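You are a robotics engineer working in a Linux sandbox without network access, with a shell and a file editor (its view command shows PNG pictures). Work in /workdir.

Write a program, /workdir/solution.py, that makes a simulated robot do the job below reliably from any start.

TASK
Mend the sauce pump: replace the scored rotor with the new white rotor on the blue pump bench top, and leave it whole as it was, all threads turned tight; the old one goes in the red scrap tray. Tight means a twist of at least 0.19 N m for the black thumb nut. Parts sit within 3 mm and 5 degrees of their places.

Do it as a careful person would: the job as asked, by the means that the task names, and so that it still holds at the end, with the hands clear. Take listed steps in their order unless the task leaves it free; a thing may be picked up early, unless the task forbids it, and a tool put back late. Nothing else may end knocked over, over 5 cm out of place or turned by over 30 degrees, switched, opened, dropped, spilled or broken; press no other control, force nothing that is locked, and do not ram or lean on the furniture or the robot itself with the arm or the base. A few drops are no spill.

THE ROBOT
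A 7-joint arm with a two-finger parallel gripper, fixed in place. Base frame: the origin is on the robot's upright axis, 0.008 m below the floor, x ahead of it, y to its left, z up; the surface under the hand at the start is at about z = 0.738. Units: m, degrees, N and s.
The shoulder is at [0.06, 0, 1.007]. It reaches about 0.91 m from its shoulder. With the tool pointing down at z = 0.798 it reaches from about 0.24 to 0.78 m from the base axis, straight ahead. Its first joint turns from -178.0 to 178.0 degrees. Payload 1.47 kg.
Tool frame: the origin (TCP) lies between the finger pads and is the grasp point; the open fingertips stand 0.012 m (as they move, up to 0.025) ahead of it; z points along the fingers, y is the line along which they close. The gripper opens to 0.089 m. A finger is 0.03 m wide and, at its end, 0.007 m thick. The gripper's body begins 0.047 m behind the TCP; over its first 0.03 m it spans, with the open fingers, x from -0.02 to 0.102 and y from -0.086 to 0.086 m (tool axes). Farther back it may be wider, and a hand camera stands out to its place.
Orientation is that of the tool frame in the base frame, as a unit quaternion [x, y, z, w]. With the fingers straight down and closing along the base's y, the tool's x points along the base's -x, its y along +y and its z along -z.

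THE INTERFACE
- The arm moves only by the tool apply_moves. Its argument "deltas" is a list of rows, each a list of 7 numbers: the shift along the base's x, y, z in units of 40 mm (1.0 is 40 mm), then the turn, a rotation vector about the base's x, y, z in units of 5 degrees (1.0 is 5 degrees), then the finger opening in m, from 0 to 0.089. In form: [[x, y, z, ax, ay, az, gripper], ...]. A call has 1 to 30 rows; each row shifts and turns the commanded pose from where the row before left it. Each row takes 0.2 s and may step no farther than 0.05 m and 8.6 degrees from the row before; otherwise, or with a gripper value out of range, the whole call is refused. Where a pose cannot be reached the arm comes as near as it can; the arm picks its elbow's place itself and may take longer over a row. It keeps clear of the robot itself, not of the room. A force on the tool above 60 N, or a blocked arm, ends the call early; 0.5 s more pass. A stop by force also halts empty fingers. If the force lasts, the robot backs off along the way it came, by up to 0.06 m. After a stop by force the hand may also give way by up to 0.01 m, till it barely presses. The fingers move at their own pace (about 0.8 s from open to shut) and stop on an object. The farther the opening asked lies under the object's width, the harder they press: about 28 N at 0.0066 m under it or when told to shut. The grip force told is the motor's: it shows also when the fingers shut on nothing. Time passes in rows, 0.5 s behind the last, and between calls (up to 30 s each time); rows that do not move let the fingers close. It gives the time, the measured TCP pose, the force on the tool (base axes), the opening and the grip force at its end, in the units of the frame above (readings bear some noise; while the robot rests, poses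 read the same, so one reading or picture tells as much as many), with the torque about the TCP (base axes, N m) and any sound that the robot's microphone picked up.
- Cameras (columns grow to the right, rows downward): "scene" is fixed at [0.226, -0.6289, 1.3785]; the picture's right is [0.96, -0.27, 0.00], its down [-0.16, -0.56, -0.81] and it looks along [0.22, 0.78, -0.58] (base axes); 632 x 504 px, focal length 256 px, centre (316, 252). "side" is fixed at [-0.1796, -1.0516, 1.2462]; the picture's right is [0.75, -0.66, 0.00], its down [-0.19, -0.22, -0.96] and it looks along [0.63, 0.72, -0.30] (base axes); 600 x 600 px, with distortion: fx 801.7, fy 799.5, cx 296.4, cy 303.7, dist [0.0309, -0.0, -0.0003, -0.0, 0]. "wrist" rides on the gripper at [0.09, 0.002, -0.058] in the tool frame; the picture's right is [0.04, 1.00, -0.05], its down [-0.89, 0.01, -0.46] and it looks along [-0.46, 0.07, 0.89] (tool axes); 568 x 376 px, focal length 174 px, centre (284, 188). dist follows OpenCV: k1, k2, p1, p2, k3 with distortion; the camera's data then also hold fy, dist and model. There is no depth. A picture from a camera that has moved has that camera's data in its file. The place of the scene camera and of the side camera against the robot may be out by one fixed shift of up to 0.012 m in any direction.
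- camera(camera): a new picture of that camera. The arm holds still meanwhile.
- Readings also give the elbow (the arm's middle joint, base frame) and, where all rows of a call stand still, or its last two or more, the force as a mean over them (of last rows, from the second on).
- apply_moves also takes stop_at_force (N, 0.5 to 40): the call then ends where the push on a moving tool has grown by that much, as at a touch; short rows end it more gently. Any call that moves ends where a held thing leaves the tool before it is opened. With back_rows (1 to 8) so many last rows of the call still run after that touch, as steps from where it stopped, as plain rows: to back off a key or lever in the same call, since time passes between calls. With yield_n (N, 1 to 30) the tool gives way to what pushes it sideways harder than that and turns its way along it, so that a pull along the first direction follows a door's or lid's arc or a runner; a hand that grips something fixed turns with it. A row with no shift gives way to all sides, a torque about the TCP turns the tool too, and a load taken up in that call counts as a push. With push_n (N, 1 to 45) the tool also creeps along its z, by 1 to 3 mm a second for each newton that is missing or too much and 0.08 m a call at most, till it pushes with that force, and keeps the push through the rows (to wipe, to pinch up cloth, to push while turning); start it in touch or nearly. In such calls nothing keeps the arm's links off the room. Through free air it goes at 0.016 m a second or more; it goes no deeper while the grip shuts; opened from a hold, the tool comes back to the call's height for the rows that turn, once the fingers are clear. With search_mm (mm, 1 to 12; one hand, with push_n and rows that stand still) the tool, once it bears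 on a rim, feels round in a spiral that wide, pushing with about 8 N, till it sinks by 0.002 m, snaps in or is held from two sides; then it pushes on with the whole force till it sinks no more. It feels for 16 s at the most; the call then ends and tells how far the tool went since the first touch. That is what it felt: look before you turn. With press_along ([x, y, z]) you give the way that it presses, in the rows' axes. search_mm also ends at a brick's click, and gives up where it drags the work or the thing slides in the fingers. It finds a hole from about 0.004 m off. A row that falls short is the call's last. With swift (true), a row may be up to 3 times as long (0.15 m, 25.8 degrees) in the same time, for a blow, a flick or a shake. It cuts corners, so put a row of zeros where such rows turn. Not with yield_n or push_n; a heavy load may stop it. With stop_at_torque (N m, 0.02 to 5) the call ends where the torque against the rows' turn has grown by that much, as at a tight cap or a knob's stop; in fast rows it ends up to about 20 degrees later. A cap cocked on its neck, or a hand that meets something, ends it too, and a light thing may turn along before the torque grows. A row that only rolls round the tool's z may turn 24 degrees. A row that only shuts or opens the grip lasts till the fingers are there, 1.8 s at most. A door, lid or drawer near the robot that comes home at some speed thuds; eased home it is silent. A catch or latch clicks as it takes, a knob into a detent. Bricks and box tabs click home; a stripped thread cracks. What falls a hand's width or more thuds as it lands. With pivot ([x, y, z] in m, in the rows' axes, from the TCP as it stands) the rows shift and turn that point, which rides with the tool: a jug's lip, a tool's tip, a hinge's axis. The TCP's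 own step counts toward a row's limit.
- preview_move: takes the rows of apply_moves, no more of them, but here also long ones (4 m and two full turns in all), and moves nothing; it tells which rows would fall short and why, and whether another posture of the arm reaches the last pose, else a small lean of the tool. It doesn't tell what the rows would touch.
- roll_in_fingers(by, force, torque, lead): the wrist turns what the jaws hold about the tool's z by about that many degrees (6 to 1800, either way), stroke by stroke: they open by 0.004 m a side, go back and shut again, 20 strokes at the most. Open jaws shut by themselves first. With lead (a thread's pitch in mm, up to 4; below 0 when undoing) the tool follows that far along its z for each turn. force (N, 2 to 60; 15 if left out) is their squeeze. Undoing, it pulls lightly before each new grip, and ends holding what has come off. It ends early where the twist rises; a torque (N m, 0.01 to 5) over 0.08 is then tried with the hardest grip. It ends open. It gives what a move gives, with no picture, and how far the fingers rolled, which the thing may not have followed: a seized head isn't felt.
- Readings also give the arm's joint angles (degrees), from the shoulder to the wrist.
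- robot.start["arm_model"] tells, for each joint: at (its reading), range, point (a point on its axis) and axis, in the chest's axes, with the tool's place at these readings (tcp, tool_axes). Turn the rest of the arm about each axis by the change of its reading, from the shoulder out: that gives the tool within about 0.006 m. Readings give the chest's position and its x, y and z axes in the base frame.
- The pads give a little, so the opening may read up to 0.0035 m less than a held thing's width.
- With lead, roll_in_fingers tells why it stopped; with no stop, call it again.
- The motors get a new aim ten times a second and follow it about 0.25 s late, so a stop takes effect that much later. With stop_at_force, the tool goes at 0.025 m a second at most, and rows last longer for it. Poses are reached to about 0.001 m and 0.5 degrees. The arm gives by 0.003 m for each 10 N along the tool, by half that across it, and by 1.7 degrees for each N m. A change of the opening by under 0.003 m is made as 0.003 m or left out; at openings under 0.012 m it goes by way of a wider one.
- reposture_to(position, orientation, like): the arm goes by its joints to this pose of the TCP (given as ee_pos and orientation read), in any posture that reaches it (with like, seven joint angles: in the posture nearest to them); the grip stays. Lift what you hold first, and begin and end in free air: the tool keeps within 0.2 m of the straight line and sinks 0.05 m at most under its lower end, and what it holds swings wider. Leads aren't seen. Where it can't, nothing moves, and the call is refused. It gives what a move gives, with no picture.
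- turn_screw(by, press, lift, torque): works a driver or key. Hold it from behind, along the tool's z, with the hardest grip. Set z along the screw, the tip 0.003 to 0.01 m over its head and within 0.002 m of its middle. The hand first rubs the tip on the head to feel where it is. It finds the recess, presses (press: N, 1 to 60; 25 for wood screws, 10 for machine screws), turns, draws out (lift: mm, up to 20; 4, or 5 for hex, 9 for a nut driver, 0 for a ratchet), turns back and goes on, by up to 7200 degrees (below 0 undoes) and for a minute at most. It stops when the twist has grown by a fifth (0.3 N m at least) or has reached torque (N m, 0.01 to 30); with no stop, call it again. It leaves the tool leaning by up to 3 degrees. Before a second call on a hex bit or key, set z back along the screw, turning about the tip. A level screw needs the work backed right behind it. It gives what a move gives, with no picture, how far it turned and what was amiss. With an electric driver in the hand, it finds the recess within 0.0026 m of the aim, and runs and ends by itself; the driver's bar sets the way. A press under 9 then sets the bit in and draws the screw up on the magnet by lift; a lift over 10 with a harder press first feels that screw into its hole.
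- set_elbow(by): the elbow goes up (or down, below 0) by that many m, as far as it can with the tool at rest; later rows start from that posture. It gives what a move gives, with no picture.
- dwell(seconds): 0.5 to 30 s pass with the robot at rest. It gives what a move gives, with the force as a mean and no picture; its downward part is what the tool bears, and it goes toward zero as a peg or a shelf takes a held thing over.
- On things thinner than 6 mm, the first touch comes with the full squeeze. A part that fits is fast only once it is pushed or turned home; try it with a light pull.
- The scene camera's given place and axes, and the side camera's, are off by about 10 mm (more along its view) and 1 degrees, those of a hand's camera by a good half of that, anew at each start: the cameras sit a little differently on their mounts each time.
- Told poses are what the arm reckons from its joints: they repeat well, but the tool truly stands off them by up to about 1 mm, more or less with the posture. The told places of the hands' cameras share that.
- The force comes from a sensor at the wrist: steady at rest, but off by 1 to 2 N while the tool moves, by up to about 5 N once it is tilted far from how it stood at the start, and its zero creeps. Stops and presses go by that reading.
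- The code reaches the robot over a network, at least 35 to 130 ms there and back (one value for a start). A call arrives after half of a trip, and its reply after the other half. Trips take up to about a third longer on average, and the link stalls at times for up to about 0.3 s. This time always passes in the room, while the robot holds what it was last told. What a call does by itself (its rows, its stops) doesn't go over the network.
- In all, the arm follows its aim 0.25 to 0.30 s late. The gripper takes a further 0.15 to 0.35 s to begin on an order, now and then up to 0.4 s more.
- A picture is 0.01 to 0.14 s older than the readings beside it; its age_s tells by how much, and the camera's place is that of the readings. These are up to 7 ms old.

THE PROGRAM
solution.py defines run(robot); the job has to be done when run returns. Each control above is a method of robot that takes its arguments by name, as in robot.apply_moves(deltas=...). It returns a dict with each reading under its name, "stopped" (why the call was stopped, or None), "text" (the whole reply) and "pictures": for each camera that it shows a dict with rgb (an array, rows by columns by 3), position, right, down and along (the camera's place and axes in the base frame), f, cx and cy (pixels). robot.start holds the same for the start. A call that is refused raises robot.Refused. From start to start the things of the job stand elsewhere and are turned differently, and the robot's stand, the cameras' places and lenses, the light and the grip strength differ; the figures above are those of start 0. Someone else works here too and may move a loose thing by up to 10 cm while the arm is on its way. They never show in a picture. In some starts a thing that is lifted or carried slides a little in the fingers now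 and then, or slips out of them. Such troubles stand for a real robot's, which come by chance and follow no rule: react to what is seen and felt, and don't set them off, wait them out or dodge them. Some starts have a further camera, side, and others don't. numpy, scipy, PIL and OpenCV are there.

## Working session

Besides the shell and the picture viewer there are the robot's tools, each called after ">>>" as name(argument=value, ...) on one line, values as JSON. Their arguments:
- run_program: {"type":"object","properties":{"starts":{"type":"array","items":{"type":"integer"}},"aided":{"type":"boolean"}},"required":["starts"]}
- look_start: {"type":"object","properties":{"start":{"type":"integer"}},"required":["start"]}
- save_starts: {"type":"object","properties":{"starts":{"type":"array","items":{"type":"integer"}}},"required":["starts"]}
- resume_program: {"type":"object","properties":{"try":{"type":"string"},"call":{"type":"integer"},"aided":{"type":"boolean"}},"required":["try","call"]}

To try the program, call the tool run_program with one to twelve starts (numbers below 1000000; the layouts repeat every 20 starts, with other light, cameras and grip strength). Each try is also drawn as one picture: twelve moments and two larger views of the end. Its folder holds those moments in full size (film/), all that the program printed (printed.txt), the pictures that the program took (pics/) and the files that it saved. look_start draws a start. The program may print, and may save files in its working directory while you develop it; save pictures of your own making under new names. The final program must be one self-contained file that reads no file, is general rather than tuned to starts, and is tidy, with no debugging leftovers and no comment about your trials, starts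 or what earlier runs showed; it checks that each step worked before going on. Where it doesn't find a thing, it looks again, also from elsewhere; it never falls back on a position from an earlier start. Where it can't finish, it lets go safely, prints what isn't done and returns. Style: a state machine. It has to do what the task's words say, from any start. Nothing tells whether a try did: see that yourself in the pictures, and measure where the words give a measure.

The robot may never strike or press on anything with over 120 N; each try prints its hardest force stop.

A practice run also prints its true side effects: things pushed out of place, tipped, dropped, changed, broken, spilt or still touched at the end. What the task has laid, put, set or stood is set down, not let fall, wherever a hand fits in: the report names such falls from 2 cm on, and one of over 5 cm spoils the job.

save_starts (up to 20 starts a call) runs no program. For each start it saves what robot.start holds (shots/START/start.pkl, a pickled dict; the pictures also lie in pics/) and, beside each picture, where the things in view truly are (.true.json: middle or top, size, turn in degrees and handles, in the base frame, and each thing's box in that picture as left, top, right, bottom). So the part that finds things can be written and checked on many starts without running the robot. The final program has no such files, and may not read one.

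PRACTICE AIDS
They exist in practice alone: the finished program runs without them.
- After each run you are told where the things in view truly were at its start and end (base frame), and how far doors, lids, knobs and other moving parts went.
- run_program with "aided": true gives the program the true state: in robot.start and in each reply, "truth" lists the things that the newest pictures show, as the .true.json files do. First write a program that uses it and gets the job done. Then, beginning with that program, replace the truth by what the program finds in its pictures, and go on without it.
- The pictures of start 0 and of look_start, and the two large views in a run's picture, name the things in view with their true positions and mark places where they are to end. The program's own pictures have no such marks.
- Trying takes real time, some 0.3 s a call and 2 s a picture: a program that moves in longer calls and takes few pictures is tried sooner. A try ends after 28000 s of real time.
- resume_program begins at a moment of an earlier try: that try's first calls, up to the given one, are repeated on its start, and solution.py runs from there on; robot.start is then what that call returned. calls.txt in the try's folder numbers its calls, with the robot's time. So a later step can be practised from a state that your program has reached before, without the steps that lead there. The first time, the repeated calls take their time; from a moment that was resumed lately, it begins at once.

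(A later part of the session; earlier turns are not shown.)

```bash
cd /workdir/src; wc -l *.py; cat a_head.py b_arm.py c_view.py
```

```text
   67 a_head.py
  141 b_arm.py
   70 c_view.py
  301 d_shapes.py
   40 dev.py
   79 e_bench.py
  619 f_job.py
   25 x1.py
 1342 total
"""Replaces the scored rotor of the sauce pump and closes the pump again.

Lengths are in metres, angles in degrees, forces in newtons; positions are in the base frame.
"""
from collections import Counter
from dataclasses import dataclass, field, replace
from enum import Enum
from itertools import combinations

import cv2
import numpy as np
from scipy import ndimage
from scipy.optimize import least_squares
from scipy.spatial.transform import Rotation

UP = np.array([0.0, 0.0, 1.0])


# ---------------------------------------------------------------- geometry

def wrap(angle, period=360.0):
    return (angle + period / 2) % period - period / 2


def heading(angle):
    """Level unit vector that points along an angle."""
    return np.array([np.cos(np.radians(angle)), np.sin(np.radians(angle)), 0.0])


def bearing(vector):
    return float(np.degrees(np.arctan2(vector[1], vector[0])))


def span(vector):
    """Level length of a vector."""
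    return float(np.hypot(vector[0], vector[1]))


def at_height(point, z):
    return np.array([point[0], point[1], z], float)


def turn_matrix(vector):
    return Rotation.from_rotvec(np.asarray(vector, float), degrees=True).as_matrix()


def turn_vector(matrix):
    return Rotation.from_matrix(matrix).as_rotvec(degrees=True)


def tool_axes(yaw, lean=(0.0, 0.0, 0.0)):
    """Tool pointing down, with its camera behind it as seen along yaw, then leaned by a level turn."""
    return turn_matrix(lean) @ np.column_stack([-heading(yaw), heading(yaw + 90), -UP])


def yaw_and_lean(axes):
    sine = np.cross(-UP, axes[:, 2])
    size = np.linalg.norm(sine)
    lean = sine / size * np.degrees(np.arcsin(min(size, 1.0))) if size > 1e-9 else np.zeros(3)
    return bearing(-(turn_matrix(-lean) @ axes)[:, 0]), lean


def fingertip(opening):
    """How far the fingertips stand ahead of the TCP; the fingers swing on links as they close."""
    return np.sqrt(0.055 ** 2 - (opening / 2 - 0.009) ** 2) - 0.030


# ---------------------------------------------------------------- the arm

class Arm:
    """Turns goals into rows and keeps track of the commanded pose."""

    WIDE = 0.089
    REACH = 0.638  # from the shoulder to the wrist, a little short of stretched

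    def __init__(self, robot):
        self.robot = robot
        self.reading = robot.dwell(seconds=0.5)
        chest = np.array(self.reading["chest position"])
        self.shoulder = chest + np.array(self.reading["chest axes"]).T @ robot.start["arm_model"]["point"][0]
        self.grip = min(self.opening, self.WIDE)
        self.heard = ""
        self.aim, self.aim_axes = self.position, self.axes

    @property
    def position(self):
        return np.array(self.reading["ee_pos"])

    @property
    def axes(self):
        return Rotation.from_quat(self.reading["orientation"]).as_matrix()

    @property
    def yaw(self):
        return yaw_and_lean(self.axes)[0]

    @property
    def opening(self):
        return self.reading["opening"]

    @property
    def force(self):
        return np.array(self.reading.get("mean force", self.reading["force"]))

    @property
    def wrist(self):
        """Roll of the hand against the arm's plane; at 0 the camera is on the far side."""
        joint = self.reading["joint angles"][6]
        return joint + wrap(self.wrist_for(self.position, self.yaw) - joint)

    def azimuth(self, point):
        return bearing(point - self.shoulder)

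    def radius(self, point):
        return span(point - self.shoulder)

    def wrist_for(self, point, yaw):
        return wrap(self.azimuth(point) + 180 - yaw)

    def yaw_for(self, point, wrist):
        return wrap(self.azimuth(point) + 180 - wrist)

    def outward(self, point, angle):
        """The lean that points the fingers away from the robot by an angle."""
        return heading(self.azimuth(point) - 90) * angle

    def lean_to_reach(self, point):
        """The least outward lean with which the TCP gets to a point, or None."""
        for angle in range(0, 31):
            sine, cosine = np.sin(np.radians(angle)), np.cos(np.radians(angle))
            out = self.radius(point) - 0.247 * sine - 0.076 * cosine
            up = point[2] - self.shoulder[2] + 0.247 * cosine - 0.076 * sine
            if np.hypot(out, up) <= self.REACH:
                return angle
        return None

    def send(self, rows, **options):
        """Runs rows of (shift, turn, opening); tells whether a touch or the like ended them."""
        for first in range(0, len(rows), 30):
            part = rows[first:first + 30]
            deltas = [[*map(float, np.divide(shift, 0.04)), *map(float, np.divide(turn, 5.0)), float(opening)]
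                      for shift, turn, opening in part]
            self.reading = self.robot.apply_moves(deltas=deltas, **options)
            self.heard += str(self.reading.get("heard", ""))
            stopped = bool(self.reading["stopped"])
            for shift, turn, _ in part:
                self.aim, self.aim_axes = self.aim + shift, turn_matrix(turn) @ self.aim_axes
            if stopped or "push_n" in options or "yield_n" in options:
                self.aim, self.aim_axes = self.position, self.axes
            elif np.linalg.norm(self.force) < 2.5:
                self.aim = self.aim + 0.4 * (self.position - self.aim)
                self.aim_axes = turn_matrix(0.4 * turn_vector(self.axes @ self.aim_axes.T)) @ self.aim_axes
            if stopped:
                return True
        return False

    def still(self, count):
        return [(np.zeros(3), np.zeros(3), self.grip)] * count

    def go(self, point=None, yaw=None, lean=None, grip=None, step=0.03, rest=0, **options):
        """Moves the TCP to a point, round the robot's axis and without unwinding the wrist.

        The tool ends upright unless a lean is given or needed to reach the point.
        """
        point = self.aim if point is None else np.asarray(point, float)
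        from_yaw, from_lean = yaw_and_lean(self.aim_axes)
        if lean is None:
            lean = self.outward(point, self.lean_to_reach(point) or 0)
        if grip is not None:
            self.grip = grip
        swing = wrap(self.azimuth(point) - self.azimuth(self.aim))
        turn = 0.0 if yaw is None else wrap(yaw - from_yaw)
        wrist = self.wrist + swing - turn
        if abs(wrist) > 180:
            turn += wrist - wrap(wrist)
        length = np.linalg.norm(point - self.aim) * (1 + abs(swing) / 360)
        count = int(np.ceil(max(1, length / step, np.hypot(turn, np.linalg.norm(lean - from_lean)) / 7.5)))
        rows, last, last_axes = [], self.aim, self.aim_axes
        for share in np.arange(1, count + 1) / count:
            radius = self.radius(self.aim) + share * (self.radius(point) - self.radius(self.aim))
            place = at_height(self.shoulder + radius * heading(self.azimuth(self.aim) + share * swing),
                              self.aim[2] + share * (point[2] - self.aim[2]))
            axes = tool_axes(from_yaw + share * turn, from_lean + share * (lean - from_lean))
            rows.append((place - last, turn_vector(axes @ last_axes.T), self.grip))
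            last, last_axes = place, axes
        return self.send(rows + self.still(rest), **options)

    def shift(self, by, step=0.03, rest=0, **options):
        """Moves the TCP along a straight line, keeping the tool's orientation."""
        count = int(np.ceil(max(1, np.linalg.norm(by) / step)))
        return self.send([(np.divide(by, count), np.zeros(3), self.grip)] * count + self.still(rest), **options)

    def rolling(self, by, rise=0.0, step=22.0):
        """Rows that roll the hand, anticlockwise as seen from above."""
        count = int(np.ceil(max(1, abs(by) / step)))
        return [(UP * rise / count, -self.aim_axes[:, 2] * by / count, self.grip)] * count

    def lift_elbow(self):
        """Brings back an elbow that has drifted to the side."""
        if abs(self.reading["joint angles"][2]) > 20:
            self.reading = self.robot.set_elbow(by=0.3)
            self.aim, self.aim_axes = self.position, self.axes

    def jaws(self, opening, rest=2):
        self.grip = opening
        self.send(self.still(rest))


# ---------------------------------------------------------------- pictures

def hand_boxes(opening):
    """The camera, body, fingers and knuckles as boxes: (low corner, high corner) in the tool frame."""
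    half, tip = opening / 2, fingertip(opening)
    boxes = [((0.040, -0.030, -0.140), (0.120, 0.030, -0.045)),
             ((-0.040, -0.062, -0.200), (0.040, 0.062, -0.075)),
             ((-0.025, -0.050, -0.075), (0.030, 0.050, -0.046))]
    for side in (-1, 1):
        for width, thick, top, bottom in ((0.016, 0.008, tip - 0.020, tip), (0.016, 0.013, tip - 0.045, tip - 0.020),
                                          (0.016, 0.026, tip - 0.065, tip - 0.045), (0.020, 0.042, -0.110, tip - 0.065)):
            inner, outer = sorted((side * half, side * (half + thick)))
            boxes.append(((-width, inner, top), (width, outer, bottom)))
    return boxes


def box_corners(low, high):
    return np.array([[x, y, z] for x in (low[0], high[0]) for y in (low[1], high[1]) for z in (low[2], high[2])])


class View:
    """A picture with its camera's pose. The mount is a correction of that pose: a shift and a turn."""

    def __init__(self, picture, mount=np.zeros(6), hand=None):
        self.rgb = picture["rgb"].astype(np.float32)
        self.focal, self.centre = picture["f"], np.array([picture["cx"], picture["cy"]]) - 0.5
        self.told_place = np.array(picture["position"], float)
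        self.told_axes = np.column_stack([picture["right"], picture["down"], picture["along"]])
        self.remount(mount)
        self.clear = np.ones(self.rgb.shape[:2], np.float32)
        if hand is not None:
            self.hide_hand(*hand)

    def remount(self, mount):
        self.place = self.told_place + self.told_axes @ mount[:3]
        self.axes = self.told_axes @ turn_matrix(mount[3:])

    def hide_hand(self, position, axes, opening):
        for box in hand_boxes(opening)[2:]:
            pixels = self.project(position + box_corners(*box) @ axes.T)
            cv2.fillConvexPoly(self.clear, cv2.convexHull(np.clip(pixels, -5000, 5000).astype(np.int32)), 0.0)

    def project(self, points):
        local = (points - self.place) @ self.axes
        return local[..., :2] / np.maximum(local[..., 2:], 1e-3) * self.focal + self.centre

    def on_level(self, pixels, z):
        """Where the rays through pixels meet the level plane at height z."""
        flat = (np.asarray(pixels, float) - self.centre) / self.focal
        rays = np.concatenate([flat, np.ones_like(flat[..., :1])], -1) @ self.axes.T
        return self.place + rays * (z - self.place[2]) / np.minimum(rays[..., 2:], -1e-3)

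    @staticmethod
    def sample(image, pixels):
        grid = pixels.reshape(-1, pixels.shape[-2], 2).astype(np.float32)
        return cv2.remap(image, grid, None, cv2.INTER_LINEAR).reshape(pixels.shape[:-1] + image.shape[2:])

    def colours(self, points):
        """The colours seen at points, and which of these points are in plain view."""
        pixels = self.project(points)
        return self.sample(self.rgb, pixels), self.sample(self.clear, pixels) > 0.99


def level_grid(centre, reach, step):
    """Points of a level square round a centre; x grows along the first index."""
    ticks = np.arange(-reach, reach + step / 2, step)
    x, y = np.meshgrid(ticks, ticks, indexing="ij")
    return centre + np.stack([x, y, np.zeros_like(x)], -1)
```

```bash
cd /workdir/src; cat d_shapes.py e_bench.py
```

```text
def is_blue(rgb):
    return (rgb[..., 2] > 1.45 * rgb[..., 0] + 4) & (rgb[..., 1] > rgb[..., 0])


def is_warm(rgb):
    return rgb[..., 0] > 1.4 * rgb[..., 1:].min(-1) + 4


def is_red(rgb):
    return is_warm(rgb) & (rgb[..., 1] - rgb[..., 2] < 0.33 * (rgb[..., 0] - rgb[..., 2]))


def is_brown(rgb):
    return is_warm(rgb) & ~is_red(rgb)


def is_grey(rgb):
    return ~(is_blue(rgb) | is_warm(rgb))


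def is_dark(rgb):
    return (rgb.max(-1) < 135) & (rgb.max(-1) < 1.6 * rgb.min(-1) + 10)


def is_white(rgb):
    return is_grey(rgb) & (rgb.max(-1) > 80)


# ---------------------------------------------------------------- the parts as the camera sees them

def ring(corners, count):
    """Evenly spaced points and outward normals of a closed, anticlockwise outline."""
    closed = np.vstack([corners, corners[:1]])
    run = np.concatenate([[0], np.cumsum(np.linalg.norm(np.diff(closed, axis=0), axis=1))])

    def along(distance):
        return np.column_stack([np.interp(distance % run[-1], run, closed[:, axis]) for axis in (0, 1)])

    marks = (np.arange(count) + 0.5) * run[-1] / count
    tangents = along(marks + 0.0005) - along(marks - 0.0005)
    tangents /= np.linalg.norm(tangents, axis=1, keepdims=True)
    return np.pad(along(marks), ((0, 0), (0, 1))), np.column_stack([tangents[:, 1], -tangents[:, 0], 0 * marks])


def hull_of_circles(*circles):
    """Outline of a band drawn tight round circles given as (x, y, radius)."""
    x, y, radius = np.array(circles, float).T
    normals = np.array([heading(angle)[:2] for angle in np.arange(0.5, 360, 1.0)])
    outer = np.argmax(normals @ np.array([x, y]) + radius, axis=1)
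    return np.column_stack([x[outer], y[outer]]) + normals * radius[outer, None]


def circle(radius, x=0.0):
    return hull_of_circles((x, 0, radius))


def rounded_box(length, width, radius):
    return hull_of_circles(*[(x * (length / 2 - radius), y * (width / 2 - radius), radius)
                             for x in (-1, 1) for y in (-1, 1)])


def two_lobes():
    lobe = [np.array([0.017, 0]) + 0.0165 * heading(angle)[:2] for angle in np.linspace(-115, 115, 47)]
    waist = [np.array([x, 0.0113 + 36 * x * x]) for x in np.linspace(0.009, -0.009, 10)]
    half = np.array(lobe + waist)
    return np.vstack([half, -half])


class Shape:
    """An upright part: the edges that show against their surroundings, and spots of its own colour.

    A rim is (outline, points on it, colour mix that is higher inside, depth of the edge seen where
    the wall faces away from the camera, depth where it faces the camera). Depths count from the top.
    """

    def __init__(self, name, height, symmetry, colour, spots, rims):
        self.name, self.height, self.symmetry, self.colour = name, height, symmetry, colour
        self.spots = np.array(spots, float)
        rings = [ring(outline, count) for outline, count, *_ in rims]
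        self.points, self.normals = (np.vstack(part) for part in zip(*rings))
        counts = [rim[1] for rim in rims]
        self.tones, self.far, self.near = (np.repeat([rim[k] for rim in rims], counts, axis=0) for k in (2, 3, 4))
        self.radius = np.linalg.norm(self.points, axis=1).max()

    def outline(self, eye, keep=slice(None)):
        """The edge points that show from an eye; both are in the part's own frame."""
        points = self.points[keep]
        facing = ((eye[..., None, :] - points) * self.normals[keep]).sum(-1) > 0
        return points - np.where(facing, self.near[keep], self.far[keep])[..., None] * UP


STUD = 0.084  # from the middle of the pump to each stud
DARKER, REDDER, LESS_BLUE, BLUER = (0, -0.35, -0.65), (0.7, -0.5, -0.2), (0.8, 0, -0.55), (-0.8, 0, 0.55)
AROUND = [heading(angle) for angle in range(0, 360, 45)]
LOBE_SPOTS = [(x, y, 0) for x in (-0.024, -0.016, 0.016, 0.024) for y in (-0.007, 0.007)]
SQUARE_BORE = (rounded_box(0.0122, 0.0122, 0.0003), 16, DARKER, 0, 0)

NUT = Shape("thumb nut", 0.018, 0, is_dark, 0.009 * np.array(AROUND),
            [(circle(0.01435), 40, DARKER, 0, 0.0125), (circle(0.0048), 16, DARKER, 0, 0)])
CAP = Shape("red cap", 0.014, 0, is_red, 0.007 * np.array(AROUND),
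            [(circle(0.0127), 40, REDDER, 0.0003, 0.0137)])
ROTOR = Shape("white rotor", 0.030, 180, is_white, LOBE_SPOTS,
              [(two_lobes(), 64, LESS_BLUE, 0, 0.030), SQUARE_BORE])
SCORED = Shape("scored rotor", 0.030, 180, is_brown, LOBE_SPOTS,
               [(two_lobes(), 64, (0.7, 0, -0.7), 0, 0.030), SQUARE_BORE])
COVER = Shape("cover", 0.020, 180, is_grey, [(x, y, -0.014) for x in (-0.06, 0.06) for y in (-0.012, 0.012)],
              [(hull_of_circles((-0.084, 0, 0.014), (-0.023, 0, 0.046), (0.023, 0, 0.046), (0.084, 0, 0.014)),
                96, LESS_BLUE, 0.015, 0.015)])
TRAY = Shape("scrap tray", 0.030, 180, is_red, [(x, y, -0.02) for x in (-0.04, 0, 0.04) for y in (-0.025, 0.025)],
             [(rounded_box(0.150, 0.115, 0.012), 64, REDDER, 0, 0.015)])


@dataclass
class Pose:
    """Where a part is: the middle of its top, its axes, and how well its edges matched the picture."""
    top: np.ndarray
    axes: np.ndarray = field(default_factory=lambda: np.eye(3))
    match: float = 0.0

    @property
    def yaw(self):
        return bearing(self.axes[:, 0])

    def carry(self, points):
        return self.top + points @ self.axes.T

    def moved(self, step):
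        """Shifted along its own axes by step[:3] mm and turned about them by step[3:] degrees."""
        return Pose(self.top + self.axes @ step[:3] / 1000, self.axes @ turn_matrix(step[3:]))


def upright(top, yaw=0.0):
    return Pose(np.array(top, float), turn_matrix(yaw * UP))


class Edges:
    """The picture's edges next to a part's outline, each found along the outline's normal."""

    def __init__(self, view, shape, pose, reach):
        self.view = view
        points = shape.outline((view.place - pose.top) @ pose.axes)
        pixels = view.project(pose.carry(points))
        tangents = view.project(pose.carry(points + 0.0005 * np.cross(UP, shape.normals))) - pixels
        normals = np.column_stack([-tangents[:, 1], tangents[:, 0]])
        normals /= np.linalg.norm(normals, axis=1, keepdims=True) + 1e-9
        along = np.column_stack([normals[:, 1], -normals[:, 0]])
        offsets = np.arange(-reach - 2, reach + 2.01, 0.5)
        lines = pixels[:, None] + offsets[:, None] * normals[:, None]
        colours = sum(view.sample(view.rgb, lines + side * along[:, None]) for side in (-0.8, 0, 0.8)) / 3
        drop, light_drop = (-2 * ndimage.gaussian_filter1d((levels * shape.tones[:, None]).sum(-1), 1.5, order=1)
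                            for levels in (colours, colours ** 2))
        peaks = (drop > np.roll(drop, 1, 1)) & (drop >= np.roll(drop, -1, 1)) & (np.abs(offsets) <= reach)
        liking = np.where(peaks, np.sqrt(np.maximum(drop, 0)) * np.exp(-0.5 * (offsets / reach) ** 2), 0)
        best = liking.argmax(1)
        peak, offset = drop[np.arange(len(best)), best], offsets[best]
        for _ in range(4):  # lenses blur light, not grey levels: the edge lies where the light drops most
            pull = np.maximum(light_drop, 1e-6) * np.exp(-0.5 * ((offsets - offset[:, None]) / 0.7) ** 2)
            offset = (pull * offsets).sum(1) / pull.sum(1)
        self.shown = view.sample(view.clear, pixels[None])[0] > 0.99
        found = self.shown & (liking.max(1) > 0) & (peak > 2.0)
        self.points, self.normals = points[found], normals[found]
        self.pixels = pixels[found] + offset[found, None] * self.normals
        self.weights = np.sqrt(np.minimum(peak[found] / 10, 1))

    def misses(self, pose):
        return ((self.view.project(pose.carry(self.points)) - self.pixels) * self.normals).sum(1)

    def match(self, pose):
        """The share of the outline that lies on an edge; at least half of it has to be in view."""
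        hits = np.abs(self.misses(pose)) < 0.9
        return float((hits * self.weights).sum() / max(self.shown.sum(), len(self.shown) / 2))


def settle(residuals, leeway, start=None):
    """Robust least squares; the leeway tells how far each unknown may stray from zero."""
    leeway = np.asarray(leeway, float)
    free = leeway > 0

    def spread(values):
        full = np.zeros(len(leeway))
        full[free] = values
        return full

    def cost(values):
        misses = residuals(spread(values))
        return np.concatenate([np.sign(misses) * np.sqrt(np.log1p((misses / 0.5) ** 2)), values / leeway[free]])

    first = np.zeros(free.sum()) if start is None else start[free]
    return spread(least_squares(cost, first, x_scale=np.minimum(leeway[free], 1), max_nfev=25).x)


def fit(view, shape, pose, reaches=(4, 2.5, 1.5), leeway=None):
    """Moves a part until its outline lies on the picture's edges; by default it stays level."""
    leeway = (10, 10, 0, 0, 0, 15 if shape.symmetry else 0) if leeway is None else leeway
    step = np.zeros(6)
    for reach in reaches:
        edges = Edges(view, shape, pose.moved(step), reach)
        step = settle(lambda trial: edges.misses(pose.moved(trial)) * edges.weights, leeway, step)
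    pose = pose.moved(step)
    return replace(pose, match=Edges(view, shape, pose, 2.5).match(pose))


def scan(view, shape, centre, reach, count=4):
    """The likeliest poses of an upright part whose top lies at the centre's height, within a reach."""
    step = max(0.0025, shape.radius / 12, reach / 130)
    grid = level_grid(centre, reach, step)
    colours, shown = view.colours(grid)
    likely = ndimage.uniform_filter((shape.colour(colours) & shown) * 1.0, int(shape.radius / step) | 1) > 0.4
    if reach > 0.1:
        likely &= ndimage.uniform_filter(is_blue(colours) * 1.0, int(0.16 / step)) > 0.05
    likely &= np.linalg.norm(grid - centre, axis=-1) <= reach
    tops = grid[likely][:30000]
    if not len(tops):
        return []
    keep = slice(None, None, max(1, len(shape.points) // 20))
    yaws = np.arange(0, shape.symmetry or 1, 12)
    scores = []
    for yaw in yaws:
        axes = turn_matrix(yaw * UP)
        points = tops[:, None] + shape.outline((view.place - tops) @ axes, keep) @ axes.T
        across = 1.2 * step * shape.normals[keep] @ axes.T
        (inner, inner_shown), (outer, outer_shown) = view.colours(points - across), view.colours(points + across)
        contrast = ((inner - outer) * shape.tones[keep]).sum(-1) / (0.3 * (inner + outer).mean(-1) + 5)
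        scores.append((np.clip(contrast, -1, 1) * inner_shown * outer_shown).mean(-1))
    best_yaws, scores = yaws[np.argmax(scores, 0)], np.max(scores, 0)
    poses = []
    while len(poses) < count and scores.max() > 0.1:
        best = scores.argmax()
        poses.append(replace(upright(tops[best], best_yaws[best]), match=scores[best]))
        scores[np.linalg.norm(tops - tops[best], axis=1) < shape.radius] = 0
    return poses


def coloured(view, shape, pose):
    colours, shown = view.colours(pose.carry(shape.spots)[None])
    return (shape.colour(colours) & shown).sum() >= max(0.7 * shown.sum(), 3)


def find(view, shape, centre, reach, least=0.6, count=4):
    """All well-matching poses of a part near a place, the best first."""
    poses = [fit(view, shape, pose) for pose in scan(view, shape, centre, reach, count)]
    return sorted((pose for pose in poses if pose.match >= least and coloured(view, shape, pose)),
                  key=lambda pose: -pose.match)


def find_pump(view, centre, reach):
    """The pump as the pair of thumb nuts: the point midway between their tops, and their line."""
    nuts = [fit(view, NUT, pose) for pose in scan(view, NUT, centre, reach, count=25)]
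    nuts = [nut for nut in nuts if nut.match > 0.3 and coloured(view, NUT, nut)]
    pumps = []
    for first, second in combinations(nuts, 2):
        scale = 2 * STUD / max(span(second.top - first.top), 1e-6)
        if abs(scale - 1) * (view.place[2] - centre[2]) > 0.03:
            continue
        ends = [fit(view, NUT, upright(view.place + scale * (nut.top - view.place))) for nut in (first, second)]
        pump = upright((ends[0].top + ends[1].top) / 2, bearing(ends[1].top - ends[0].top))
        colours, shown = view.colours(pump.carry(COVER.spots * [0.7, 1, 0.7])[None])
        if (is_grey(colours) & shown).mean() > 0.7:
            pumps.append(replace(pump, match=min(end.match for end in ends)))
    return max((pump for pump in pumps if pump.match > 0.4), key=lambda pump: pump.match, default=None)


def calibrate(views, pump):
    """Finds the camera's mount, the pump and its nuts from views taken with the hand rolled round.

    The camera's height on the hand cannot be told from these views; it is held as given.
    """
    level = np.linalg.svd((UP @ views[0].told_axes)[None])[2][1:]
    leeway = np.array([8, 8, 1.5, 1.5, 1.5, 20, 20, 20, 10, 2])

    def unpack(values):
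        mount = np.concatenate([values[:2] @ level / 1000, values[2:5]])
        for view in views:
            view.remount(mount)
        middle = pump.moved(np.array([*values[5:8], 0, 0, values[8]]))
        return mount, middle, [middle.moved(side * np.array([1000 * STUD, 0, values[9], 0, 0, 0])) for side in (-1, 1)]

    values = np.zeros(len(leeway))
    sightings = [(view, index, view.project(pose.top)) for index, nut in enumerate(unpack(values)[2]) for view in views
                 for pose in find(view, NUT, nut.top, 0.03, least=0.35, count=3)[:1]]
    if min(sum(index == k for _, index, _ in sightings) for k in (0, 1)) < 3:
        return None

    def centre_misses(trial):
        nuts = unpack(trial)[2]
        return np.concatenate([view.project(nuts[index].top) - pixel for view, index, pixel in sightings]
                              + [trial / leeway / 2])

    def edge_misses(trial):
        nuts = unpack(trial)[2]
        return np.concatenate([edges.misses(nuts[index]) * edges.weights for index, edges in found])

    values = least_squares(centre_misses, values, loss="soft_l1").x
    for reach in (3, 2, 1.5):
        found = [(index, Edges(view, NUT, nut, reach)) for index, nut in enumerate(unpack(values)[2]) for view in views]
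        values = settle(edge_misses, leeway, values)
    mount, middle, nuts = unpack(values)
    match = min(np.median([edges.match(nuts[k]) for index, edges in found if index == k]) for k in (0, 1))
    return (mount, middle, nuts) if match > 0.5 else None


# ---------------------------------------------------------------- the bench

@dataclass(eq=False)
class Part:
    """A loose part: how it is gripped, where it belongs and where it was last seen."""
    shape: Shape
    width: float  # what the opening reads when it is held
    room: float  # the opening that leaves it free, in the pump
    above: float  # height of the TCP over its top when it is held
    seat: Pose = None
    pose: Pose = None
    seated: bool = True


def part_of(shape, seat=None, seated=True):
    grips = {NUT: (0.0293, 0.044, 0.0095), CAP: (0.0256, 0.042, 0.0130), COVER: (0.0348, 0.054, 0.0125),
             ROTOR: (0.0289, 0.039, 0.0100), SCORED: (0.0289, 0.039, 0.0100)}
    return Part(shape, *grips[shape], seat, seat if seated else None, seated)


class BenchMap:
    """Where the bench top is bare, and how high things stand on it."""

    STEP, REACH = 0.005, 0.6

    def __init__(self, pump, views):
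        self.pump = pump
        self.grid = level_grid(pump.top, self.REACH, self.STEP)
        blue = grey = np.zeros(self.grid.shape[:2], bool)
        for view in views:
            colours, shown = view.colours(self.grid)
            blue, grey = blue | (is_blue(colours) & shown), grey | (is_grey(colours) & shown)
        x, y = np.abs(np.moveaxis(((self.grid - pump.top) @ pump.axes)[..., :2], -1, 0))
        self.bare = ndimage.binary_opening(blue, iterations=2) & ~((x < 0.10) & (y < 0.08))
        tall = ndimage.binary_opening(grey & ~blue & ~((x < 0.11) & (y < 0.09)), iterations=8)
        self.fixed = np.select([(x < 0.10) & (y < np.minimum(0.047, 0.075 - 0.55 * x)), (x < 0.018) & (y < 0.074),
                                (x < 0.075) & (y < 0.055), (x < 0.09) & (y < 0.065), tall],
                               [0.123, 0.100, 0.060, 0.012, 0.270], 0.0)

    def cells(self, points):
        index = np.rint((points[..., :2] - self.grid[0, 0, :2]) / self.STEP).astype(int)
        return tuple(np.moveaxis(np.clip(index, 0, len(self.grid) - 1), -1, 0))

    def heights(self, things):
        """The heights over the bench with some things, given as (shape, pose), standing on it."""
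        heights = self.fixed.copy()
        for shape, pose in things:
            mask = np.zeros(heights.shape, np.uint8)
            rows, columns = self.cells(pose.carry(shape.points))
            cv2.fillConvexPoly(mask, cv2.convexHull(np.column_stack([columns, rows]).astype(np.int32)), 1)
            heights = np.maximum(heights, mask * (pose.top[2] - self.pump.top[2]))
        return heights

    def crowding(self, things):
        """A function that tells how much the hand in a pose would hit, or come close to, anything."""
        heights = self.heights(things)
        layers = [(ndimage.maximum_filter(heights, size), weight) for size, weight in ((1, 100), (3, 10), (7, 1))]

        def cost(position, axes, opening):
            soles = np.array([[x, y, high[2]] for low, high in hand_boxes(opening)
                              for x in np.linspace(low[0], high[0], 5) for y in np.linspace(low[1], high[1], 4)])
            points = position + soles @ axes.T
            room = points[:, 2] - self.pump.top[2]
            return sum(weight * (layer[self.cells(points)] > np.maximum(room - 0.003, 0)).sum()
                       for layer, weight in layers)

        return cost

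    def free_spots(self, shape, yaw, things, near):
        """Places on the bare bench that leave room all round a part, the nearest to a point first."""
        gaps = np.minimum(ndimage.distance_transform_edt(self.bare),
                          ndimage.distance_transform_edt(self.heights(things) == 0)) * self.STEP
        spots = self.grid[::2, ::2].reshape(-1, 3)
        outline = shape.points[::4] @ turn_matrix(yaw * UP).T
        gap = gaps[self.cells(spots[:, None] + outline)].min(1)
        cost = np.linalg.norm(spots - at_height(near, self.pump.top[2]), axis=1) + 8 * np.maximum(0.06 - gap, 0)
        return spots[np.argsort(cost)][(gap > 0.025)[np.argsort(cost)]]
```

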